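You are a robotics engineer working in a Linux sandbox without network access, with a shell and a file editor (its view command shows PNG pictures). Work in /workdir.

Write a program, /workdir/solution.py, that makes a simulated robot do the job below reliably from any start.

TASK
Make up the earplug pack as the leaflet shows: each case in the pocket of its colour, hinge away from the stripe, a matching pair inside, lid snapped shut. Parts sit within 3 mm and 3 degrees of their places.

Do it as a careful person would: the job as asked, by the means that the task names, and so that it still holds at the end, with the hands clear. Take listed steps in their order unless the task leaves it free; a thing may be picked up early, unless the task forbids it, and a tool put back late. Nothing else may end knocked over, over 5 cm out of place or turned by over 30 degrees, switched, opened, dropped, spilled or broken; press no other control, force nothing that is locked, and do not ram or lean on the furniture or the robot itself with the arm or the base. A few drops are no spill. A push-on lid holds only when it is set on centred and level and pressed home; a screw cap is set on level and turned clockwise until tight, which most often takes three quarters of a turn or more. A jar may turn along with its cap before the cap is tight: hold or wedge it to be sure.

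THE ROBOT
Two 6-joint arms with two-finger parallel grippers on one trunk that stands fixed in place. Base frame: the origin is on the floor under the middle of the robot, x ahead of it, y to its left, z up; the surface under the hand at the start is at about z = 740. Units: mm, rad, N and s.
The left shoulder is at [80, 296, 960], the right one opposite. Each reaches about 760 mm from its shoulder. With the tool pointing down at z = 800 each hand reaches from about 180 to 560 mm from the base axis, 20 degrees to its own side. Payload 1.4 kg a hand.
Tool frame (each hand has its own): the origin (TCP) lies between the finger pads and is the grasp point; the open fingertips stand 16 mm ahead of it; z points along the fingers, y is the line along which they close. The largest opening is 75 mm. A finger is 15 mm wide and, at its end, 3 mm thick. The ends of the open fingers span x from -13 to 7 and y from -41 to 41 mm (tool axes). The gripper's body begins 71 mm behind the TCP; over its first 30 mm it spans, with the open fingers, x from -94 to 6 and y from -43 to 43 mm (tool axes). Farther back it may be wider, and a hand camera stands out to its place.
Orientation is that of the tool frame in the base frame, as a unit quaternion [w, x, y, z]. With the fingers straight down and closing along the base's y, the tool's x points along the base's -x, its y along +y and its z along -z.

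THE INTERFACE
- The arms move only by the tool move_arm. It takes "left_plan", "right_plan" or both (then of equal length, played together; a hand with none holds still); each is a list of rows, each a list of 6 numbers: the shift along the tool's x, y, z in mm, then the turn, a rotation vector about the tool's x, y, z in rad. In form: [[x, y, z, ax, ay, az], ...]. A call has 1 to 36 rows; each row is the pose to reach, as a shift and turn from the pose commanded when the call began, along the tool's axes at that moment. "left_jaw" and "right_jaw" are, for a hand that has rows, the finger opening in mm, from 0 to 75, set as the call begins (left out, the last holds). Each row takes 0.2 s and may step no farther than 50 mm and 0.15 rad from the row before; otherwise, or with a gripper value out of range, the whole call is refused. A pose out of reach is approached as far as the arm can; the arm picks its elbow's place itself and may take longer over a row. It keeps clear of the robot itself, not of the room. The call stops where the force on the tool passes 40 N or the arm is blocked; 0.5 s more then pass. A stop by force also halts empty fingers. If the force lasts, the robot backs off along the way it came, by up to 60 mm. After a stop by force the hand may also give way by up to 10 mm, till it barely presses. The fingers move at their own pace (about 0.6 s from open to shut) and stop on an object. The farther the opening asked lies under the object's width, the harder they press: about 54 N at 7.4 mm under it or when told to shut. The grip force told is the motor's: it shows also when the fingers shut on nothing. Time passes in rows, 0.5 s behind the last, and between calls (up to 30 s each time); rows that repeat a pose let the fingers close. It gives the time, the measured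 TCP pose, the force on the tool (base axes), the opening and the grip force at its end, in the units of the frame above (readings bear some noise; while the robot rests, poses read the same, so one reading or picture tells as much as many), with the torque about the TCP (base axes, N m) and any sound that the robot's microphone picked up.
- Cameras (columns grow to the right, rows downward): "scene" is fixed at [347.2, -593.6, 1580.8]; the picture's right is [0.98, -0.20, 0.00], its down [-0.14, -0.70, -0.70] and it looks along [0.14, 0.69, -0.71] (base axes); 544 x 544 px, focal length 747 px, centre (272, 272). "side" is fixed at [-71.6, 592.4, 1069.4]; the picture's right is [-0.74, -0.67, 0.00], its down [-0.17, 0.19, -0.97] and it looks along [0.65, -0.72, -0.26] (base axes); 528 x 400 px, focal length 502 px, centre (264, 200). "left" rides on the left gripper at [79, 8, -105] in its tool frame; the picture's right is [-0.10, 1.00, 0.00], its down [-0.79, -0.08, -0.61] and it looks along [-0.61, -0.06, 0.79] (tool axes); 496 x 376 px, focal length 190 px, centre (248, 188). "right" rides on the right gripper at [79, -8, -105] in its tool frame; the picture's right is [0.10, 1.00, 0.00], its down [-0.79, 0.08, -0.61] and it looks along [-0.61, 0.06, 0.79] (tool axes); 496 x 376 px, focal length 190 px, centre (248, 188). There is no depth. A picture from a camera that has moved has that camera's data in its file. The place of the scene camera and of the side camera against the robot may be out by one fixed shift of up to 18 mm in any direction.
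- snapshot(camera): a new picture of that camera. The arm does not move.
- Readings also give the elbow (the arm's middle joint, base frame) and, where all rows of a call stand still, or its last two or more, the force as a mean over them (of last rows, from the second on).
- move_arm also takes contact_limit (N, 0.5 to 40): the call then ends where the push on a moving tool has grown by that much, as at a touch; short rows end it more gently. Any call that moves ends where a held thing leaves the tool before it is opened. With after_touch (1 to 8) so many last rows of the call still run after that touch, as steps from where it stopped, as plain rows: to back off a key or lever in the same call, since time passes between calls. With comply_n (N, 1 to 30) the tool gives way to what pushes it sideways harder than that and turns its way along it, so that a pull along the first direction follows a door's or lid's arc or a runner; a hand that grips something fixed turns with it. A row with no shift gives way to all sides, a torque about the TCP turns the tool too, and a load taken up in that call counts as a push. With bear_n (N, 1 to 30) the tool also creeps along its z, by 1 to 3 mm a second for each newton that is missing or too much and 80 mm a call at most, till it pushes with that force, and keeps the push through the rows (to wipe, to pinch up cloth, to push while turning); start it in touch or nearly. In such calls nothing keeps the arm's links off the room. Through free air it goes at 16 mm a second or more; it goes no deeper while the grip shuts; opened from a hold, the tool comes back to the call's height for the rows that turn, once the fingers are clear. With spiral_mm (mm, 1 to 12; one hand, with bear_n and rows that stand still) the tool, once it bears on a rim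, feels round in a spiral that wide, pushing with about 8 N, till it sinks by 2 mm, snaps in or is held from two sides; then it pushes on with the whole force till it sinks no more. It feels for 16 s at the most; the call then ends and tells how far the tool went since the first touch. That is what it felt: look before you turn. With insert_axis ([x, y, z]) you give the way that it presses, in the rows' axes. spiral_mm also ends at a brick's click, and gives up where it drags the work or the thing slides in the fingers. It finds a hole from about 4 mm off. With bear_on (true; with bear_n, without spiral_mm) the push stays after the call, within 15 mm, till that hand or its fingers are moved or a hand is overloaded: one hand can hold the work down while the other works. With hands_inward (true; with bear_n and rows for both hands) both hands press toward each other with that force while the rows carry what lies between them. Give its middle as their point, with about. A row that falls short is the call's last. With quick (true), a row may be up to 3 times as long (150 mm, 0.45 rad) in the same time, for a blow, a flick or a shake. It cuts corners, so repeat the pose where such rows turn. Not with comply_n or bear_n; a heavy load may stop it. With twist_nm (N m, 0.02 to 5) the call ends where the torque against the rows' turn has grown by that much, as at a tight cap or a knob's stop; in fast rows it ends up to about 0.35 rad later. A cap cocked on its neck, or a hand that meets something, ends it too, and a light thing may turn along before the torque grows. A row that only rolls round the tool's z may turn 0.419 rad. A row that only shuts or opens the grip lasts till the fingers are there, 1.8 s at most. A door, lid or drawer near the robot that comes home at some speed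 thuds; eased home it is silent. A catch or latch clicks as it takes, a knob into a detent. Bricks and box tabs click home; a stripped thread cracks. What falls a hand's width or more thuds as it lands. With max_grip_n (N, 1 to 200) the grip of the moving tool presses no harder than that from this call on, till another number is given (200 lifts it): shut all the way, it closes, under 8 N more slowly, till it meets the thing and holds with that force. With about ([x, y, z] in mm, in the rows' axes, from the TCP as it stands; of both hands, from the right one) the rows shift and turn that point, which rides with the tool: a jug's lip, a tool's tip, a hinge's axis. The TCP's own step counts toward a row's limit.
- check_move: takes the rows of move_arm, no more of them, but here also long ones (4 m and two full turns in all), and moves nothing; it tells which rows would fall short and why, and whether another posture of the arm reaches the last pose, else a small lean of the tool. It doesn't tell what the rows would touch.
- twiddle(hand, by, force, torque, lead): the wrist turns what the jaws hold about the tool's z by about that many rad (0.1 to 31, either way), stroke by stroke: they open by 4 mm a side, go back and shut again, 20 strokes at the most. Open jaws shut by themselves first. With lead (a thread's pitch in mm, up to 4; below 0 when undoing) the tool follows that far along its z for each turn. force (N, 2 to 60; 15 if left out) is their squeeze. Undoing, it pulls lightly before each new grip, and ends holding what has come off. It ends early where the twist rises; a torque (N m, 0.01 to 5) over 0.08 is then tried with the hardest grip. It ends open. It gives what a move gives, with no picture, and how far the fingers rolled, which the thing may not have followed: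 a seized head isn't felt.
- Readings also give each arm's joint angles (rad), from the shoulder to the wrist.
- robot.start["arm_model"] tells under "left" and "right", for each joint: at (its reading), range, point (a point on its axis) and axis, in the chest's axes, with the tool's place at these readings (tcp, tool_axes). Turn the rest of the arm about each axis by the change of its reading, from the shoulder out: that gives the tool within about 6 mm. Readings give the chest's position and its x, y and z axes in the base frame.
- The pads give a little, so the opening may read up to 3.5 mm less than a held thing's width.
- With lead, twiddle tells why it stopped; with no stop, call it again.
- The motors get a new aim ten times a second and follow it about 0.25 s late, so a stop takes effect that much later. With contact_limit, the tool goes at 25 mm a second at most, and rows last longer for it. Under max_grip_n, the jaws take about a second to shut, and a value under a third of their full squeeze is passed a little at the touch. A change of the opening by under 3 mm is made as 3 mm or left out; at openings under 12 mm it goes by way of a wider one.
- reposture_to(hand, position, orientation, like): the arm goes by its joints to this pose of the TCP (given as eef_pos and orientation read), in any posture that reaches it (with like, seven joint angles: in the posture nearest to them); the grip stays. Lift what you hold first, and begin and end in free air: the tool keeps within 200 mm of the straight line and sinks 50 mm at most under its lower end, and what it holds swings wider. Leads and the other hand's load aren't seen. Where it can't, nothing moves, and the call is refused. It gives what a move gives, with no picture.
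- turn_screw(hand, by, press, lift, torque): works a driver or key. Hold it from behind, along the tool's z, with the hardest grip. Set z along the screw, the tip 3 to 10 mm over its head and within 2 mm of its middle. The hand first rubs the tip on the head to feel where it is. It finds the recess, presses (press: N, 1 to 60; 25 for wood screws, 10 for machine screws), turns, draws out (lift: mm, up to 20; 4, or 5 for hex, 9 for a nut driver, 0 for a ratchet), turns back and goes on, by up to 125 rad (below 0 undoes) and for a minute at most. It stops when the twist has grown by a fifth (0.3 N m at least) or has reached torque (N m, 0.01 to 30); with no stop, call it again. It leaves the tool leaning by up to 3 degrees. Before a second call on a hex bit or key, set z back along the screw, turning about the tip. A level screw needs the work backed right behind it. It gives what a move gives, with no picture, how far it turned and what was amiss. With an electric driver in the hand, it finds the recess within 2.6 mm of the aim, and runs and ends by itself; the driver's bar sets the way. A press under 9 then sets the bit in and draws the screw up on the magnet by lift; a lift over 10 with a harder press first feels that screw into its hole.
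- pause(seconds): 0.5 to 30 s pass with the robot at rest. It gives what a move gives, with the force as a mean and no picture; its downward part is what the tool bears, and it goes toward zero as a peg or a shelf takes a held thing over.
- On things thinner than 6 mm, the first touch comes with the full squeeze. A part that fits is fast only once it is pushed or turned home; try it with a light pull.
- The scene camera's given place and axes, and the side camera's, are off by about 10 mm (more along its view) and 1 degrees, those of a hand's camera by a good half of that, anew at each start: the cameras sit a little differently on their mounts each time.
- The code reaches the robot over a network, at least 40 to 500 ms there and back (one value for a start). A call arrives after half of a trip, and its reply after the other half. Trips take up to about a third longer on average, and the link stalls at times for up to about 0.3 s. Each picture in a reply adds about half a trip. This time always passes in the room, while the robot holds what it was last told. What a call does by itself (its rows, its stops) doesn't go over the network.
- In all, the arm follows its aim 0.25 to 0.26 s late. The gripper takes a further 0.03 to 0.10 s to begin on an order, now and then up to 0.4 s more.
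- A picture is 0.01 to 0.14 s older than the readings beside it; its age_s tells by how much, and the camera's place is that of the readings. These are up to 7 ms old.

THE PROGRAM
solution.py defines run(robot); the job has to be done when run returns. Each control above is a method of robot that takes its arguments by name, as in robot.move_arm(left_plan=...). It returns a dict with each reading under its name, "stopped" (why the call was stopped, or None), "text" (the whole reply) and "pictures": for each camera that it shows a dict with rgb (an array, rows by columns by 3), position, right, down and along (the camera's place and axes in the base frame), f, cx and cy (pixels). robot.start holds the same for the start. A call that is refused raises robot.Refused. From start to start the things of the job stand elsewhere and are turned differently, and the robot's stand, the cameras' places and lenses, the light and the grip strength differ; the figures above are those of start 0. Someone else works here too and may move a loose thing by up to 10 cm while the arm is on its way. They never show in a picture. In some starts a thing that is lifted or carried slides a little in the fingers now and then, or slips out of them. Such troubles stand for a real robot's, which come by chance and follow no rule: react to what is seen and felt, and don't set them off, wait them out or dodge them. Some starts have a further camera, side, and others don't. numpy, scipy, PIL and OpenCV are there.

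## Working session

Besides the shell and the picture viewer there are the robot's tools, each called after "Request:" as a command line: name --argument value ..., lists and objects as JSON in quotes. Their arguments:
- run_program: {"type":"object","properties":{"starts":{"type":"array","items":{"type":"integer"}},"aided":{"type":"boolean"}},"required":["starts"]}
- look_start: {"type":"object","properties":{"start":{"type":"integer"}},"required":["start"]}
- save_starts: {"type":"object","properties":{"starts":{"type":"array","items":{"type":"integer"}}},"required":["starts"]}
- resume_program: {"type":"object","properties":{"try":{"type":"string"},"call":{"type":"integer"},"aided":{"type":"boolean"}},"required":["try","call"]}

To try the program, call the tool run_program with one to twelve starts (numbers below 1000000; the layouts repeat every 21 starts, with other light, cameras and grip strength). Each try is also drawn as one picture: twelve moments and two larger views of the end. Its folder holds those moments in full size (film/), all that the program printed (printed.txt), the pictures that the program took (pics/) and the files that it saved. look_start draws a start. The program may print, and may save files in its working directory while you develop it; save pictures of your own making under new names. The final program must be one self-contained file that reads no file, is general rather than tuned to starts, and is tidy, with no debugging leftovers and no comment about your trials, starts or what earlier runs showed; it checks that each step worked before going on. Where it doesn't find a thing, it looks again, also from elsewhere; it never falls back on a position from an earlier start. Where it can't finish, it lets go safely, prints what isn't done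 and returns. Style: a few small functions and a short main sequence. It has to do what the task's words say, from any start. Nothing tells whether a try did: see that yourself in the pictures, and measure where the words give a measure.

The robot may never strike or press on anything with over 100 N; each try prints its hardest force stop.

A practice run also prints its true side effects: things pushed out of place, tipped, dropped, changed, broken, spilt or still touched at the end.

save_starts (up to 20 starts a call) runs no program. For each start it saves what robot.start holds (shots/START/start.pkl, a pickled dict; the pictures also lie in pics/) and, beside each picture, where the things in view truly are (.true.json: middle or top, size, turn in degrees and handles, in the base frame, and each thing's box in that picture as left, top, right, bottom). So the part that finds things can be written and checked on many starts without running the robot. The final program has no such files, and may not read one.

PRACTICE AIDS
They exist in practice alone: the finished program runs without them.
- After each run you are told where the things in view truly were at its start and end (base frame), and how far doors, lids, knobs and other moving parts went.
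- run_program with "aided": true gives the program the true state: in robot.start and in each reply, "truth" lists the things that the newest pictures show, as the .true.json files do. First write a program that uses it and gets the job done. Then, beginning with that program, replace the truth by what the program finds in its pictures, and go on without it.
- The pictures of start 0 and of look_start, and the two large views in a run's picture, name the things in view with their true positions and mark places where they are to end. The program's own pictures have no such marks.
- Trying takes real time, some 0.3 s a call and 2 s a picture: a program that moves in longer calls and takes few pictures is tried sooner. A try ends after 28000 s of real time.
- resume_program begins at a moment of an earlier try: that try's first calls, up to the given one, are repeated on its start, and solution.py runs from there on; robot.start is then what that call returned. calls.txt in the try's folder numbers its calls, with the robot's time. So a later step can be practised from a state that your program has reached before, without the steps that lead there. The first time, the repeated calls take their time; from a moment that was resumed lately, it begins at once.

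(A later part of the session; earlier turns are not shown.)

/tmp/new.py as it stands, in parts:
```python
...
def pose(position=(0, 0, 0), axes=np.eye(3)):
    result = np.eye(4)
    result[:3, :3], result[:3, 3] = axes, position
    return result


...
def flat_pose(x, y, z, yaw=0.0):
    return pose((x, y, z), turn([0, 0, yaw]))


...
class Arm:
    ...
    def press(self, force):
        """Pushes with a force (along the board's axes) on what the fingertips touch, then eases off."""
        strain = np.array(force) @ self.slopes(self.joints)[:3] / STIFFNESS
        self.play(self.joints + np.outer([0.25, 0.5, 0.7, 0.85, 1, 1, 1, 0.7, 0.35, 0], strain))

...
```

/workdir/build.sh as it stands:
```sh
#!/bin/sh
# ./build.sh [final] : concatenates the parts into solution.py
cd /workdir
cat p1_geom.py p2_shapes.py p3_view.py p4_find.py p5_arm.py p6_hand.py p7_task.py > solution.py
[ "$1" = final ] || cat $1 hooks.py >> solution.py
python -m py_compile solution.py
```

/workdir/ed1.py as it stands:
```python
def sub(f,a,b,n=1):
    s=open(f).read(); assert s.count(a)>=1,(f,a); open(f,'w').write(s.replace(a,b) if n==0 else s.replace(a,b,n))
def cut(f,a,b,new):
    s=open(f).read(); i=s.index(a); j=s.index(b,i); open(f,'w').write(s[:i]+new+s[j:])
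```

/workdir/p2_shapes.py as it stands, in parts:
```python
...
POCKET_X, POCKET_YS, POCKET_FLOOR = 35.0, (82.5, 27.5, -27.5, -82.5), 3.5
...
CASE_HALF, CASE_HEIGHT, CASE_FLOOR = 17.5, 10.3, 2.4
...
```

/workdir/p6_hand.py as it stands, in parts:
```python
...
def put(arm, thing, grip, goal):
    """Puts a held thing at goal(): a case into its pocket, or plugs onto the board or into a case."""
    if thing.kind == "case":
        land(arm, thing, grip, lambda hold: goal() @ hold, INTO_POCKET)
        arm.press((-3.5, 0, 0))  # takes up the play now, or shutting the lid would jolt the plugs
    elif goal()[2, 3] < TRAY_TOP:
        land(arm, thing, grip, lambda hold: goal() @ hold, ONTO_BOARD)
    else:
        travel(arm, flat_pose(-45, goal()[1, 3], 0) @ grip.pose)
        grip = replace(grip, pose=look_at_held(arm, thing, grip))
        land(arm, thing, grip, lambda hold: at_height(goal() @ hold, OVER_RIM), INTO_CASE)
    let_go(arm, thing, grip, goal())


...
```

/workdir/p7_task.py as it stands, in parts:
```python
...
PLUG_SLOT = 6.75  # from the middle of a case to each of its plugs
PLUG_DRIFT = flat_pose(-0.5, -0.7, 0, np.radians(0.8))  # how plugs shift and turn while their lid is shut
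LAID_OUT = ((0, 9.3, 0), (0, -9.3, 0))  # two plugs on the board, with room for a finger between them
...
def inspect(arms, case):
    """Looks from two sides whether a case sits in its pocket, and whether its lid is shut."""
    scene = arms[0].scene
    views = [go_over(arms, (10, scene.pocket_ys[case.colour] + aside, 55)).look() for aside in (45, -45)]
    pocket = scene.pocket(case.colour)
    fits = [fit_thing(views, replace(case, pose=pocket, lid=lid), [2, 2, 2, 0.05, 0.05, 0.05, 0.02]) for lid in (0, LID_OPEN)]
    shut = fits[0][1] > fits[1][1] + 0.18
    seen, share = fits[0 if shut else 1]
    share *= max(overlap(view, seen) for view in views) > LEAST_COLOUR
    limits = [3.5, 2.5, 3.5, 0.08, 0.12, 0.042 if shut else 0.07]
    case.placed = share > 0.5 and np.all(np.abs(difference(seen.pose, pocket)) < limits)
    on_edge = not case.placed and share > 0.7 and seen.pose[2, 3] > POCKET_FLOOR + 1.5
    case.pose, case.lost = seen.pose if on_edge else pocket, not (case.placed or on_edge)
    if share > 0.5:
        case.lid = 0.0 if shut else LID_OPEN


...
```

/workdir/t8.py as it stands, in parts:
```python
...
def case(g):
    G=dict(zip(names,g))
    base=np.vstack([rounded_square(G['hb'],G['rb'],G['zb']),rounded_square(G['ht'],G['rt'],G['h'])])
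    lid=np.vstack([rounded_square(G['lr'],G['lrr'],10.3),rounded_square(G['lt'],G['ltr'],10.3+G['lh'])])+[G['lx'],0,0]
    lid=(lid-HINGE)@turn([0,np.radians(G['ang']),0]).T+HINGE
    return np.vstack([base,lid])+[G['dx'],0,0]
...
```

```bash
cd /workdir && sed -n '/SEAT_CASE yellow/,/SEAT_CASE green/p' runs/057_start1140/log.txt | cut -c1-190 | head -110
```

```text
SEAT_CASE yellow
  43 l 19r (-154.2,333.8,179.1|r0.1 p10.5 y-6.1) dq[-675 -959  985   -8 -145 -763] miss[ 1  1 -1  8  1  3] w14.5 F[0 0 1] 
PICK right yellow case
  44 r 18r (23.6,-234.6,46.8|r0.2 p38.6 y0.3) dq[ 325  514    2 -992  146  270] miss[-1  3 -2  8 -3 -6] w47.0 F[0 1 0] 
  45 look (24.9,-233.7,46.7|r0.5 p38.6 y0.5) jump[ 1.3  0.9 -0.1] sh 0.97 chi 0.8 tray[-0.6 -0.3] c0.5
       yellow case (25.4,-234.8,0.0|r0.0 p0.0 y0.3) d[0.4 0.5 0. ] lid 147 sh 0.90 ov 0.80 TRUE [  25.  -235.    -0.2] t0 y0
  46 r 9r (22.6,-234.7,7.9|r0.0 p38.0 y0.4) dq[   2   93   29 -111    8    1] miss[ 0  0  2 -3  1  1] w47.0 F[-2 -1  0] 
  47 look (22.6,-235.5,8.8|r-0.0 p38.0 y0.3) jump[-0.  -0.8  0.9] sh 0.95 chi 1.3 tray[-0.6 -0.3] c0.3
       yellow case (25.4,-234.9,0.0|r0.0 p-0.0 y0.0) d[ 0.  -0.1  0. ] lid 147 sh 0.88 ov 0.89 TRUE [  25.  -235.    -0.2] t0 y0
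  48 r 6r (21.9,-235.1,7.4|r0.2 p37.8 y0.1) dq[ 0  5  0  0 -3  6] miss[ 0  2  0  0 -1  1] w47.0 F[-1 -1  1] 
  49 look (22.0,-235.0,7.3|r0.2 p37.8 y0.1) jump[ 0.   0.1 -0.1] sh 0.96 chi 0.7 tray[-0.6 -0.2] c0.4
       yellow case (25.4,-234.7,0.0|r0.0 p-0.0 y0.0) d[-0.   0.2  0. ] lid 147 sh 0.84 ov 0.89 TRUE [  25.  -235.    -0.2] t0 y0
  50 r 6r (22.0,-235.0,7.3|r0.2 p37.8 y0.1) dq[0 0 0 0 0 0] miss[0 0 0 0 0 0] w34.2 F[-1  0  0] 
PUT right yellow case
  51 r 8r (22.5,-234.2,45.6|r0.3 p38.0 y0.2) dq[  0 -93 -28 121   0   0] miss[-1  1 -1  4  0  0] w34.2 F[3 0 0] 
  52 r 18r (33.6,28.0,43.3|r0.5 p38.5 y0.0) dq[  482   545 -1029   590   276   417] miss[ 2  2 -9  7  0  3] w34.2 F[-5 -4 -2] 
  53 look (35.7,27.2,42.9|r0.2 p38.5 y0.1) jump[ 2.1 -0.8 -0.4] sh 0.97 chi 1.2 tray[-0.7 -0.1] c0.3
       yellow case (39.2,27.2,36.1|r0.2 p-0.3 y-0.6) d[-0.  -0.   0.5] lid 147 sh 0.89 ov 0.78 TRUE [39.  27.  35.8] t2 y-1
  54 r 7r (30.3,27.4,16.1|r0.0 p38.4 y0.8) dq[  5  12  71 -92  -4  -5] miss[ -1   0 -13   3   0   2] w34.0 F[-6 -5  0] 
  55 look (30.4,27.3,15.7|r0.0 p38.3 y0.8) jump[ 0.2 -0.1 -0.3] sh 0.96 chi 0.6 tray[-0.6 -0.1] c0.4
       yellow case (33.9,27.4,8.8|r0.0 p2.6 y0.3) d[0.  0.1 0.3] lid 147 sh 0.93 ov 0.74 TRUE [33.  27.   8.8] t3 y0
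  56 r 6r (31.4,27.2,17.2|r0.1 p38.6 y0.4) dq[ 0 -7  0 -6  2  4] miss[ 0 -5  0 -5 -3 -1] w34.0 F[ 3  3 -1] 
  57 look (31.3,26.9,16.4|r0.0 p38.6 y0.4) jump[-0.  -0.3 -0.8] sh 0.97 chi 1.2 tray[-0.6 -0.2] c0.4
       yellow case (34.9,27.1,9.4|r0.1 p2.4 y-0.1) d[-0.   0.1  0.3] lid 147 sh 0.92 ov 0.72 TRUE [34.  27.   9.8] t2 y0
  58 r 6r (30.2,27.7,19.0|r0.7 p38.7 y-0.3) dq[ 0 -7  0  0  0 19] miss[ -1   5 -14   4   0   1] w34.0 F[ 3  2 -1] 
  59 look (30.4,27.1,19.1|r0.7 p38.7 y-0.3) jump[ 0.2 -0.6  0.1] sh 0.96 chi 1.1 tray[-0.5 -0.2] c0.5
       yellow case (34.0,27.2,12.1|r0.7 p2.4 y-0.8) d[-0.   0.1  0.3] lid 147 sh 0.95 ov 0.74 TRUE [33.  27.  12.8] t3 y-1
  60 r 6r (32.0,28.2,19.9|r0.8 p38.9 y0.3) dq[  0   0   0 -14  -2 -12] miss[ 1  0  0 -4  3  1] w34.0 F[3 3 0] 
  61 look (31.4,28.8,19.7|r0.8 p38.9 y0.4) jump[-0.6  0.6 -0.1] sh 0.97 chi 0.7 tray[-0.5 -0.2] c0.5
       yellow case (35.0,29.0,12.8|r0.8 p2.1 y-0.1) d[0.  0.1 0.4] lid 147 sh 0.95 ov 0.74 TRUE [34.  29.  12.8] t3 y0
  62 r 8r (29.1,27.4,11.9|r0.3 p38.3 y0.5) dq[ 0 20  0  0  0  0] miss[-1  8 -3  2  0  1] w34.0 F[-3 -3  0] 
  63 look (29.5,27.4,12.2|r0.4 p38.4 y0.4) jump[0.5 0.1 0.3] sh 0.94 chi 0.5 tray[-0.5 -0.2] c0.5
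       yellow case (33.0,27.6,5.2|r0.4 p2.7 y-0.1) d[-0.   0.1  0.3] lid 147 sh 0.93 ov 0.60 TRUE [32.  27.   5.8] t3 y0
  64 r 10r (26.8,29.3,15.4|r0.2 p38.3 y0.7) dq[0 0 0 0 0 0] miss[ -6   7   0 -10  -2   0] w34.2 F[ 0 -1  1] 
  65 look (25.5,29.2,14.8|r0.0 p38.2 y0.8) jump[-1.3 -0.2 -0.6] sh 0.92 chi 1.6 tray[-0.6 -0.1] c0.4
LET_GO right yellow case (34.5,27.5,3.5|r0.0 p-0.0 y-0.0)
  66 r 3r (24.4,30.6,14.8|r0.0 p38.2 y1.0) dq[0 0 0 0 0 0] miss[-3  0  0  0  0  0] w44.2 F[-2 -2  0] 
  67 r 7r (24.4,30.6,18.2|r0.2 p38.4 y1.0) dq[  0 -14   0   0   0   0] miss[ 0 -4 -7  1  0  0] w44.2 F[5 6 0] 
  68 r 7r (25.8,32.4,47.9|r0.4 p38.6 y1.0) dq[ -1 -36 -38  74   0  -1] miss[-1 -3 16 -8  0 -1] w44.2 F[ 1 -1 -1] 
INSPECT yellow case
  69 r 23r (-170.1,-359.7,179.4|r0.1 p10.1 y0.1) dq[ -831 -1016   961   431  -428  -703] miss[ 1  2 -1  0  3  2] w44.2 F[-1  0  0] 
  70 l 21r (8.2,73.3,55.8|r0.2 p11.8 y-0.1) dq[ 608  874 -823  -67  130  703] miss[ 0  5 -6 -3 -1  2] w14.5 F[-4  2  0] 
  71 look (9.0,74.0,56.2|r0.1 p11.9 y-0.0) jump[0.8 0.7 0.4] sh 0.96 chi 0.9 tray[-0.5  0. ] c0.8
  72 l 9r (9.1,-18.6,54.5|r0.2 p19.9 y-0.2) dq[ 182   76 -131  -51  105  162] miss[-3 -4  5 -5 -1  1] w14.5 F[-6  3  0] 
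  73 look (7.8,-19.4,53.7|r0.3 p19.8 y-0.5) jump[-1.3 -0.9 -0.9] sh 0.97 chi 1.7 tray[-0.7  0.5] c1.3
       yellow case (33.0,29.4,2.8|r-0.5 p0.3 y0.4) d[-1.3  1.3 -0.7] lid -0 sh 0.53 ov 0.56 TRUE [29.  29.   5.8] t8 y1
       yellow case (29.7,29.1,4.8|r-0.6 p7.6 y0.4) d[-4.6  1.   1.3] lid 147 sh 0.85 ov 0.71 TRUE [29.  29.   5.8] t8 y1
TROUBLE in seat_case the yellow case doesn't sit in its pocket
SEAT_CASE yellow
SEARCH yellow case
  74 l 7r (16.0,-75.0,55.2|r-0.4 p28.3 y-0.4) dq[102  56 -87 -67 112  79] miss[-1 -7 13  4  4  4] w14.5 F[-5  4 -2] 
  75 look (15.5,-74.9,54.6|r-0.3 p28.2 y-0.4) jump[-0.5  0.2 -0.6] sh 0.93 chi 1.6 tray[-0.7  0.6] c1.4
       spot yellow case (77.9,32.3,-0.0|r0.0 p-0.0 y172.1) 0.72 ON LID 36
       spot yellow case (77.9,32.3,-0.0|r0.0 p-0.0 y172.1) 0.72 ON LID 36
  76 l 11r (67.2,35.8,52.2|r0.2 p34.5 y0.1) dq[-206 -215  454 -396  -26 -218] miss[  2   3 -14   2   0   0] w14.5 F[-2  1 -1] 
ROCK_BACK left yellow case
  77 look (68.0,35.9,52.6|r0.1 p34.6 y0.3) jump[0.7 0.  0.4] sh 0.98 chi 0.4 tray[-0.7  0.7] c1.4
  78 l 10r (76.4,32.8,35.2|r0.1 p34.8 y0.3) dq[ -2  67 -40 -28  -1  -1] miss[ 0  6  0 -3 -1  1] w14.5 F[-1  0  1] 
  79 l 9r (77.2,32.4,15.2|r0.2 p34.5 y0.3) dq[ -1  42   1 -43  -1  -1] miss[-1  0 -1 -5 -1 -1] w14.5 F[-2  1  0] 
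  80 l 7r (82.5,31.5,6.6|r0.1 p34.9 y0.1) dq[ -4  38 -37  -2  -2  -3] miss[ -1   7 -16  16   0   4] w14.5 F[-6  3 -1] 
  81 l 8r (82.9,31.3,44.6|r0.0 p35.1 y0.1) dq[  0 -62 -43 104   0   0] miss[ 0  1 -6  8  0  0] w14.5 F[0 0 0] 
PICK left yellow case
  82 l 8r (73.7,17.1,45.6|r-0.1 p27.8 y-7.7) dq[   4   97 -227  223 -109  -94] miss[  3  -6  15 -11   4   0] w14.5 F[ 5 -2  1] 
  83 look (73.2,18.3,44.8|r-0.0 p27.7 y-7.7) jump[-0.5  1.2 -0.8] sh 0.96 chi 1.5 tray[-0.7  0.7] c1.5
       yellow case (80.1,29.9,0.0|r0.0 p-0.0 y175.5) d[ 2.2 -2.4  0. ] lid 147 sh 0.39 ov 0.51 TRUE [34.  29.   3.8] t0 y0
       spot yellow case (34.7,29.2,3.5|r-0.0 p-0.0 y-0.4) 0.75 
       spot yellow case (83.4,28.4,-0.0|r-0.0 p0.0 y179.1) 0.73 ON LID 36
TROUBLE in pick the yellow case isn't where it was
SEAT_CASE yellow
SEARCH yellow case
  84 l 10r (17.4,-71.9,60.7|r-0.4 p28.4 y-0.2) dq[ 210   36 -119  153  143  322] miss[ 2  2 16 -6  2  5] w14.5 F[-4  3  0] 
  85 look (17.8,-72.3,61.2|r-0.4 p28.5 y-0.3) jump[ 0.3 -0.5  0.4] sh 0.94 chi 0.9 tray[-0.7  0.6] c1.5
       spot yellow case (34.8,29.5,3.5|r-0.0 p0.0 y-2.4) 0.71 
       spot yellow case (88.1,34.2,-0.0|r0.0 p0.0 y178.1) 0.61 ON LID 36
PICK left yellow case
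  86 l 10r (31.6,29.7,42.2|r0.0 p27.7 y-2.2) dq[-183 -231  505 -316  -88 -209] miss[ 0 -9  6 -4  1 -5] w46.5 F[ 6 -2 -1] 
  87 look (31.6,29.7,42.0|r-0.0 p27.6 y-2.1) jump[-0.1  0.1 -0.3] sh 0.98 chi 0.7 tray[-0.7  0.6] c0.5
       yellow case (34.9,29.3,3.5|r-0.0 p0.0 y-0.4) d[ 0.1 -0.2 -0. ] lid 147 sh 0.70 ov 0.70 TRUE [34.  29.   3.8] t0 y0
  88 l 8r (32.6,30.2,11.7|r0.1 p28.2 y-0.3) dq[  4  51  38 -88  17  30] miss[ 1  2 -1  1 -4  0] w46.5 F[0 1 1] 
  89 look (34.2,30.6,13.1|r0.0 p28.4 y-0.2) jump[1.6 0.4 1.4] sh 0.96 chi 1.9 tray[-0.7  0.6] c1.3
       yellow case (35.0,28.8,3.5|r-0.0 p0.0 y0.2) d[ 0.1 -0.5 -0. ] lid 147 sh 0.67 ov 0.63 TRUE [34.  29.   3.8] t0 y0
  90 l 6r (33.5,28.7,12.9|r-0.7 p28.2 y0.3) dq[  0   6   0   0 -11   9] miss[ 0  6  0  0 -3 -3] w46.5 F[-2  2  0] 
  91 look (33.3,28.5,12.8|r-0.7 p28.1 y0.2) jump[-0.2 -0.2 -0.2] sh 0.96 chi 1.1 tray[-0.8  0.5] c1.2
       yellow case (35.0,29.1,3.5|r-0.0 p0.0 y-0.7) d[-0.   0.3  0. ] lid 147 sh 0.64 ov 0.63 TRUE [34.  29.   3.8] t0 y0
  92 l 6r (32.6,29.0,11.2|r-0.4 p27.9 y-0.3) dq[  0   5   0   0  -3 -12] miss[ 0  2  0  0 -1 -2] w46.5 F[-3  1 -1] 
  93 look (32.5,29.1,10.8|r-0.4 p27.9 y-0.3) jump[-0.1  0.1 -0.5] sh 0.94 chi 0.7 tray[-0.9  0.5] c1.1
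       yellow case (34.9,28.8,3.5|r-0.0 p0.0 y-0.1) d[-0.1 -0.2  0. ] lid 147 sh 0.63 ov 0.62 TRUE [34.  29.   3.8] t0 y0
  94 l 6r (32.8,29.6,10.8|r-0.4 p27.9 y-0.3) dq[0 0 0 0 0 0] miss[1 0 0 0 0 0] w34.0 F[-3  0  0] 
PUT left yellow case
  95 l 8r (32.8,32.0,43.3|r-0.3 p27.9 y-0.2) dq[  0 -55 -43  98   0   0] miss[  4   2 -11   9   0   2] w34.0 F[ 1 -1  0] 
  96 l 6r (34.9,26.7,44.6|r-0.7 p29.0 y0.3) dq[ 10   3  -7 -10  10  10] miss[ 1  3 -7  6  0 -4] w34.0 F[-2  2  0] 
  98 pause 
  99 look (34.6,27.0,44.4|r-0.7 p28.8 y0.2) jump[-0.3  0.2 -0.3] sh 0.97 chi 1.7 tray[-0.9  0.5] c1.2
       yellow case (37.1,26.9,36.1|r-0.7 p1.7 y0.1) d[ 0.   0.  -1.1] lid 147 sh 0.69 ov 0.83 TRUE [36.  27.  37.8] t1 y1
 100 l 7r (31.6,29.1,19.4|r-0.1 p30.8 y-0.0) dq[  11    6  100 -143   27   -3] miss[ 2  1 -9 -2  1  4] w34.0 F[-1  1 -1] 
 101 look (32.8,29.5,20.0|r-0.2 p31.0 y0.1) jump[1.2 0.4 0.6] sh 0.96 chi 1.0 tray[-0.8  0.6] c1.5
       yellow case (35.6,29.5,11.6|r-0.2 p-0.3 y0.1) d[ 0.1 -0.  -1.2] lid 147 sh 0.77 ov 0.74 TRUE [34.  30.  13.8] t3 y0
 102 l 6r (34.3,27.5,21.2|r-0.9 p31.2 y-0.1) dq[  0  -3   0  -8 -10   0] miss[ 2 -1 -1  1  1  0] w34.0 F[ 1 -1  0] 
 103 look (33.5,26.8,20.8|r-1.0 p31.2 y-0.2) jump[-0.8 -0.8 -0.3] sh 0.96 chi 1.3 tray[-0.8  0.7] c0.9
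       yellow case (36.4,26.6,12.6|r-1.0 p-0.4 y-0.2) d[ 0.1  0.  -1.2] lid 147 sh 0.72 ov 0.73 TRUE [35.  27.  13.8] t3 y0
 104 l 8r (31.3,28.0,12.8|r-0.6 p30.5 y-0.2) dq[ 0 22  0  0  0  0] miss[0 6 0 2 0 0] w34.0 F[-2  0  1] 
 105 look (31.3,28.4,12.6|r-0.5 p30.4 y-0.2) jump[-0.1  0.3 -0.3] sh 0.95 chi 0.8 tray[-0.7  0.8] c1.0
       yellow case (34.0,28.2,4.3|r-0.5 p0.1 y-0.4) d[ 0.1 -0.1 -1.1] lid 147 sh 0.77 ov 0.68 TRUE [33.  28.   5.8] t3 y0
 106 l 10r (31.2,28.2,12.7|r-0.3 p30.5 y-0.2) dq[0 0 0 0 0 0] miss[-2  0  0  0 -5  0] w34.0 F[ 0 -1  0] 
 107 look (31.1,28.3,12.8|r-0.2 p30.6 y-0.2) jump[-0.1  0.   0.1] sh 0.95 chi 0.9 tray[-0.6  0.8] c0.9
LET_GO left yellow case (34.4,28.4,3.5|r0.0 p-0.0 y0.0)
 108 l 3r (31.3,28.6,12.8|r-0.1 p30.6 y-0.2) dq[0 0 0 0 0 0] miss[ 0  0  0  0 -2  0] w44.0 F[ 0 -1  1] 
 109 l 7r (33.1,27.5,18.4|r-0.4 p31.2 y-0.2) dq[  0 -16   0   0   0   0] miss[ 0 -5  0  0  0  0] w44.0 F[-1  0  0] 
 110 l 7r (33.2,26.2,46.8|r-0.6 p31.5 y-0.3) dq[  0 -45 -32  76   0   0] miss[-2  5 -4  4  0  0] w44.0 F[-2  2  0] 
INSPECT yellow case
```

```bash
cd /workdir && sed -n 95,260p p4_find.py; sed -n 55,125p p2_shapes.py
```

```text
    return mask


def overlap(view, thing):
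    """The share of a thing's outline that its colour fills, less the share that spills round it."""
    inner, outer = (silhouette(view, thing, margin) > view.hidden for margin in (0, 4))
    look = view.looks[thing.colour]
    return float((2 * look[inner].sum() - look[outer].sum()) / max(inner.sum(), 30))


def aligned(view, thing):
    """Shifts a thing to where its outline holds most of its colour."""
    inner, outer = (silhouette(view, thing, margin) for margin in (0, 4))
    x, y, width, height = cv2.boundingRect(outer)
    if not inner.any():
        return thing
    reach = max(width, height) // 3
    look = np.pad(view.looks[thing.colour] * (view.hidden == 0), reach)[y:y + height + 2 * reach, x:x + width + 2 * reach]
    weights = (2 * inner.astype(np.float32) - outer)[y:y + height, x:x + width]
    shift = np.subtract(cv2.minMaxLoc(cv2.matchTemplate(look, weights, cv2.TM_CCORR))[3], reach)
    middle = apply(thing.pose, thing.corners().mean(axis=0))
    return replace(thing, pose=shifted(thing.pose, view.on_plane(view.pixels(middle) + shift, middle[2]) - middle))


def fit_thing(views, thing, spread):
    """Fits a thing's pose and lid; spread tells how far each may be off. Gives it and its share."""
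    def model(view):
        start = inverse(view.camera) @ thing.pose
        x, y, z = inverse(start)[:3, 3]
        from_front = thing.kind == "case" and not thing.on_lid and -x > abs(y) and z > 0.35 * np.hypot(x, y)
        lines = CASE_LINES[:3 if thing.lid > 2 else 2 if thing.lid > 1.2 else 0] if from_front else []
        return (view, lambda numbers: apply(start @ step_pose(numbers), thing.corners(numbers[6])),
                lambda corners: body_outline(view, corners, thing.parts(), thing.colour + " tint", lines))

    numbers, share, _ = fit([model(view) for view in views], np.maximum(spread, 1e-4), [4, 3, 2])
    return replace(thing, pose=thing.pose @ step_pose(numbers), lid=thing.lid + numbers[6]), share


def nearest_pocket(y):
    return flat_pose(POCKET_X, min(POCKET_YS, key=lambda pocket_y: abs(pocket_y - y)), POCKET_FLOOR)


def rest_height(kind, x, y):
    """The height of the origin of a thing that lies at this place."""
    lift = 0.0 if kind == "case" else PLUG_RADIUS
    to_pocket = np.abs(nearest_pocket(y)[:2, 3] - [x, y]).max()
    if kind == "plug" and np.all(np.abs(STANDS - [x, y]) < [10, 8], axis=1).any():
        return PLUG_ON_STAND
    if to_pocket < (2.5 if kind == "case" else 14):
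        return POCKET_FLOOR + (0 if kind == "case" else CASE_FLOOR + lift)
    if np.all(np.abs([x - TRAY_X, y]) < TRAY_HALF):
        return TRAY_TOP + lift
    return lift + (0.0 if np.all(np.abs([x, y]) < BOARD_HALF) else TABLE)


def in_holder(thing):
    """Whether a thing lies squarely in a pocket or on a stand."""
    holders = [nearest_pocket(thing.pose[1, 3])[:3, 3]] if thing.kind == "case" else np.insert(STANDS, 2, PLUG_ON_STAND, axis=1)
    return np.abs(holders - thing.pose[:3, 3]).max(axis=1).min() < 2.5 and abs(yaw_of(thing.pose)) < 0.3


def fit_lying(view, thing):
    """Fits a thing that lies at rest. Gives it and how well it matches; to lie in a holder counts for more."""
    thing, share = fit_thing([view], thing, [6, 6, 0, 0, 0, 0.2, 0.005])
    filled = overlap(view, thing)
    return thing, ramp(filled, 0, LEAST_COLOUR) * ((2 * share + filled) / 3 + 0.12 * in_holder(thing))


def guesses(view, thing, pixel):
    """Ways in which a thing could lie so that the middle of its colour shows at a pixel."""
    middle = thing.corners().mean(axis=0)
    places = [(*STANDS[0],), (POCKET_X, POCKET_YS[0]), (STRIPE_X, 0), (-50, 0), (-200, 0)]
    for height, yaw in product({rest_height(thing.kind, *place) for place in places}, np.radians(np.arange(0, 360, 20))):
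        x, y, _ = view.on_plane(pixel, height + middle[2]) - turn([0, 0, yaw]) @ middle
        guess = aligned(view, replace(thing, pose=flat_pose(x, y, height, yaw)))
        if rest_height(thing.kind, *guess.pose[:2, 3]) == height:
            yield guess


def candidates(view, thing):
    """All places where a view shows the like of a thing, each with how well it matches."""
    mask = (view.looks[thing.colour] > 0.4) & (view.hidden == 0)
    mask = cv2.morphologyEx(mask.astype(np.uint8), cv2.MORPH_CLOSE, np.ones((3, 3)))
    _, _, sizes, middles = cv2.connectedComponentsWithStats(mask)
    smallest, largest = (700, 4000) if thing.kind == "case" else np.array([50, 520]) * len(thing.spots)
    found = []
    for size, pixel in zip(sizes[1:, cv2.CC_STAT_AREA], middles[1:]):
        point = view.on_plane(pixel, TRAY_TOP)
        area = size * (apply(inverse(view.camera), point)[2] / view.focal) ** 2
        on_stripe = abs(point[0] - STRIPE_X) < 4 and min(abs(point[1] - y) for y in POCKET_YS) < 6
        if smallest < area < largest and -220 < point[0] < 150 and abs(point[1] - view.camera[1, 3]) < 170 and not on_stripe:
            for on_lid in (0, *ON_LID) if thing.kind == "case" and thing.lid else [0]:
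                ranked = sorted(guesses(view, replace(thing, on_lid=on_lid), pixel), key=lambda guess: -overlap(view, guess))
                found += [fit_lying(view, guess) for guess in ranked[:5]]
            if thing.kind == "case":
                found.append(fit_lying(view, replace(thing, pose=nearest_pocket(point[1]), on_lid=0)))
    return found


def sight(view, thing, scene):
    """Finds a thing in a view, at its last place or else anywhere. Tells whether it is there."""
    def in_the_way(other):
        its_distance, distance = (np.linalg.norm((each.pose - view.camera)[:3, 3]) for each in (other, thing))
        return other.colour == thing.colour or its_distance < distance and not thing.lost

    view = with_things_hidden(view, filter(in_the_way, scene.known(but=thing)))
    best, match = (thing, 0.0) if thing.lost else fit_lying(view, thing)
    if match < CLEAR_MATCH:
        doubt = 0.0 if thing.on_lid else 0.07 if match < GOOD_MATCH else 0.2  # a case on its lid looks like one turned round
        rivals = [(rival, its_match - doubt * bool(rival.on_lid)) for rival, its_match in candidates(view, thing)]
        best, match = max([(best, match)] + rivals, key=lambda fitted: fitted[1])
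    if thing.kind == "plug" and match > 0:
        turned = fit_lying(view, replace(best, pose=best.pose @ flat_pose(0, 0, 0, np.pi)))
        best, match = max((best, match), turned, key=lambda fitted: fitted[1])
    thing.lost = match < GOOD_MATCH
    if not thing.lost:
        thing.pose, thing.on_lid = best.pose, best.on_lid
    return not thing.lost


def stripes_in(view):
    """The pockets whose stripes a view shows, by colour."""
    found = {}
    for y, colour in product(POCKET_YS, COLOURS):
        pixels = view.pixels([(STRIPE_X, y + shift, TRAY_TOP) for shift in np.linspace(-12, 12, 9)])
        if np.mean(sample(view.looks[colour], pixels) * view.shows(pixels)) > 0.5:
            found[colour] = y
    return found


def plugs_in(view, pocket):
    """How far to the left of a case's middle each plug in it lies, told by the plug's dark grooves."""
    ys = np.arange(-15, 15.1, 0.5)
    spots = np.stack(np.meshgrid(np.arange(-9, 14, 0.5), ys, [CASE_FLOOR + 1.5 * PLUG_RADIUS], indexing="ij"), axis=-1)
    light = np.log(sample(view.rgb.max(axis=2), view.pixels(apply(pocket, spots[:, :, 0]))) + 3)
    grooves = cv2.morphologyEx(cv2.GaussianBlur(light, (0, 0), 1), cv2.MORPH_BLACKHAT, np.ones((11, 1)))
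    score = np.convolve(grooves.mean(axis=0), np.ones(15) / 15, "same") * (np.abs(ys) < 12)
    least, found = max(0.045, score.max() / 2.5), []
    while score.max() > least:
        found.append(ys[np.argmax(score)])
        score[np.abs(ys - found[-1]) < 10] = 0
    return found
CASE_BODY = np.vstack([rounded_square(16.9, 6.4, 1.5), rounded_square(15.6, 4.6, 11.3),
                       [(-17.5, -11, 10.25), (-17.5, 11, 10.25), (16.2, 9, 2), (16.2, -9, 2)]])
CASE_LID = np.vstack([rounded_square(17.1, 6.6, CASE_HEIGHT), rounded_square(17.1, 7.2, CASE_HEIGHT + 4.8),
                      [(-15.85, 9, CASE_HEIGHT + 5.5), (-15.85, -9, CASE_HEIGHT + 5.5)]])
CASE_LINES = np.array([(32, 33), (34, 35), (68, 69)])
PLUG = np.array([(x, radius * np.cos(angle), radius * np.sin(angle)) for angle in np.arange(16) * np.pi / 8
                 for x, radius in ((-12.1, 4.4), (-10.5, 5.9), (-3.5, 5.6), (2.1, 5.3), (9.2, 4.3), (10.9, 2.9))])

# A finger's outline in the tool's frame: down its outer edge, over the tip and up its far edge.
FINGER = np.array([(6, 15.8, -32), (6, 11.6, -22), (6, 7.4, -12), (6, 5.3, -1), (6, 4.0, 6), (6, 2.8, 13), (6, 1.95, 16),
                   (6, 0, 16), (-5.2, 0, 16), (-10.8, 0, 10), (-17.1, 0, 3), (-22.5, 0, -5), (-37.5, 0, -28)]) + [0, 0.4, 0]
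FINGER_ROOT = np.array([(6, 0, -12), (6, 7.8, -12), (-27, 0, -12), (6, 27, -55), (6, 0, -55), (-60, 0, -55)])
PALM = np.array([(x, y, z) for x in (-94, 6) for y in (-65, 65) for z in (-50, -75)])
HAND_CAMERA = np.array([(94, y, z) for y in (-20, 0, 20) for z in (-92, -118)])
FINGERTIP = np.array([6.0, 0, 16])


def both_fingers(corners, opening):
    finger = corners + [0, opening / 2, 0]
    return finger * [1, -1, 1], finger[::-1]


@dataclass(eq=False)
class Thing:
    """A case, a plug or a pair of plugs, and its pose on the board."""
    kind: str
    colour: str
    pose: np.ndarray
    lid: float = LID_OPEN
    on_lid: float = 0.0  # how far a case has rocked over
    lost: bool = False
    placed: bool = False
    spots: tuple = ((0, 0, 0),)  # where its plugs lie
    misses: int = 0  # how often the fingers have failed to take it

    def __str__(self):
        return f"{self.colour} {self.kind}"

    def parts(self):
        return [np.arange(32), np.arange(36, 68)] if self.kind == "case" else np.arange(96 * len(self.spots)).reshape(-1, 96)

    def corners(self, lid_change=0.0):
        if self.kind != "case":
            return np.vstack([PLUG + spot for spot in self.spots])
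        corners = np.vstack([CASE_BODY, (CASE_LID - HINGE) @ turn([0, self.lid + lid_change, 0]).T + HINGE])
        return (corners - [CASE_HALF, 0, 0]) @ turn([0, self.on_lid, 0]).T + [CASE_HALF, 0, 0]


class Scene:
    """What is known of the board: its things, its pockets' colours, and how its tray has shifted."""

    def __init__(self):
        self.cases = {colour: Thing("case", colour, pose(), lost=True) for colour in COLOURS}
        self.plugs = {colour: [Thing("plug", colour, pose(), lost=True) for _ in range(2)] for colour in COLOURS}
        self.pairs = {colour: Thing("pair", colour, pose(), lost=True) for colour in COLOURS}
        self.things = list(self.cases.values()) + sum(self.plugs.values(), [])
        self.pocket_ys, self.tray = {}, pose()

    def known(self, but=None):
        return [thing for thing in (*self.things, *self.pairs.values()) if not thing.lost and thing is not but]

    def pocket(self, colour):
        return self.tray @ flat_pose(POCKET_X, self.pocket_ys[colour], POCKET_FLOOR)
```

```bash
cd /workdir && python3 - <<'EOF'
from ed1 import sub
sub('p6_hand.py','arm.press((-3.5, 0, 0))','arm.press((-7, 0, 1))')
sub('p7_task.py','flat_pose(-0.5, -0.7, 0, np.radians(0.8))','flat_pose(0, 0.5, 0, np.radians(1.1))')
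sub('p7_task.py','''    on_edge = not case.placed and share > 0.7 and seen.pose[2, 3] > POCKET_FLOOR + 1.5
''','''    raised = seen.pose[2, 3] + CASE_HALF * np.hypot(*seen.pose[2, :2]) - POCKET_FLOOR
    on_edge = not case.placed and share > 0.7 and raised > 2
''')
EOF
./build.sh && diff <(cat old/v11/p6_hand.py old/v11/p7_task.py) <(cat p6_hand.py p7_task.py)
```

```text
187c187
<         arm.press((-3.5, 0, 0))  # takes up the play now, or shutting the lid would jolt the plugs
---
>         arm.press((-7, 0, 1))  # takes up the play now, or shutting the lid would jolt the plugs
244c244
< PLUG_DRIFT = flat_pose(-0.5, -0.7, 0, np.radians(0.8))  # how plugs shift and turn while their lid is shut
---
> PLUG_DRIFT = flat_pose(0, 0.5, 0, np.radians(1.1))  # how plugs shift and turn while their lid is shut
407c407,408
<     on_edge = not case.placed and share > 0.7 and seen.pose[2, 3] > POCKET_FLOOR + 1.5
---
>     raised = seen.pose[2, 3] + CASE_HALF * np.hypot(*seen.pose[2, :2]) - POCKET_FLOOR
>     on_edge = not case.placed and share > 0.7 and raised > 2
```

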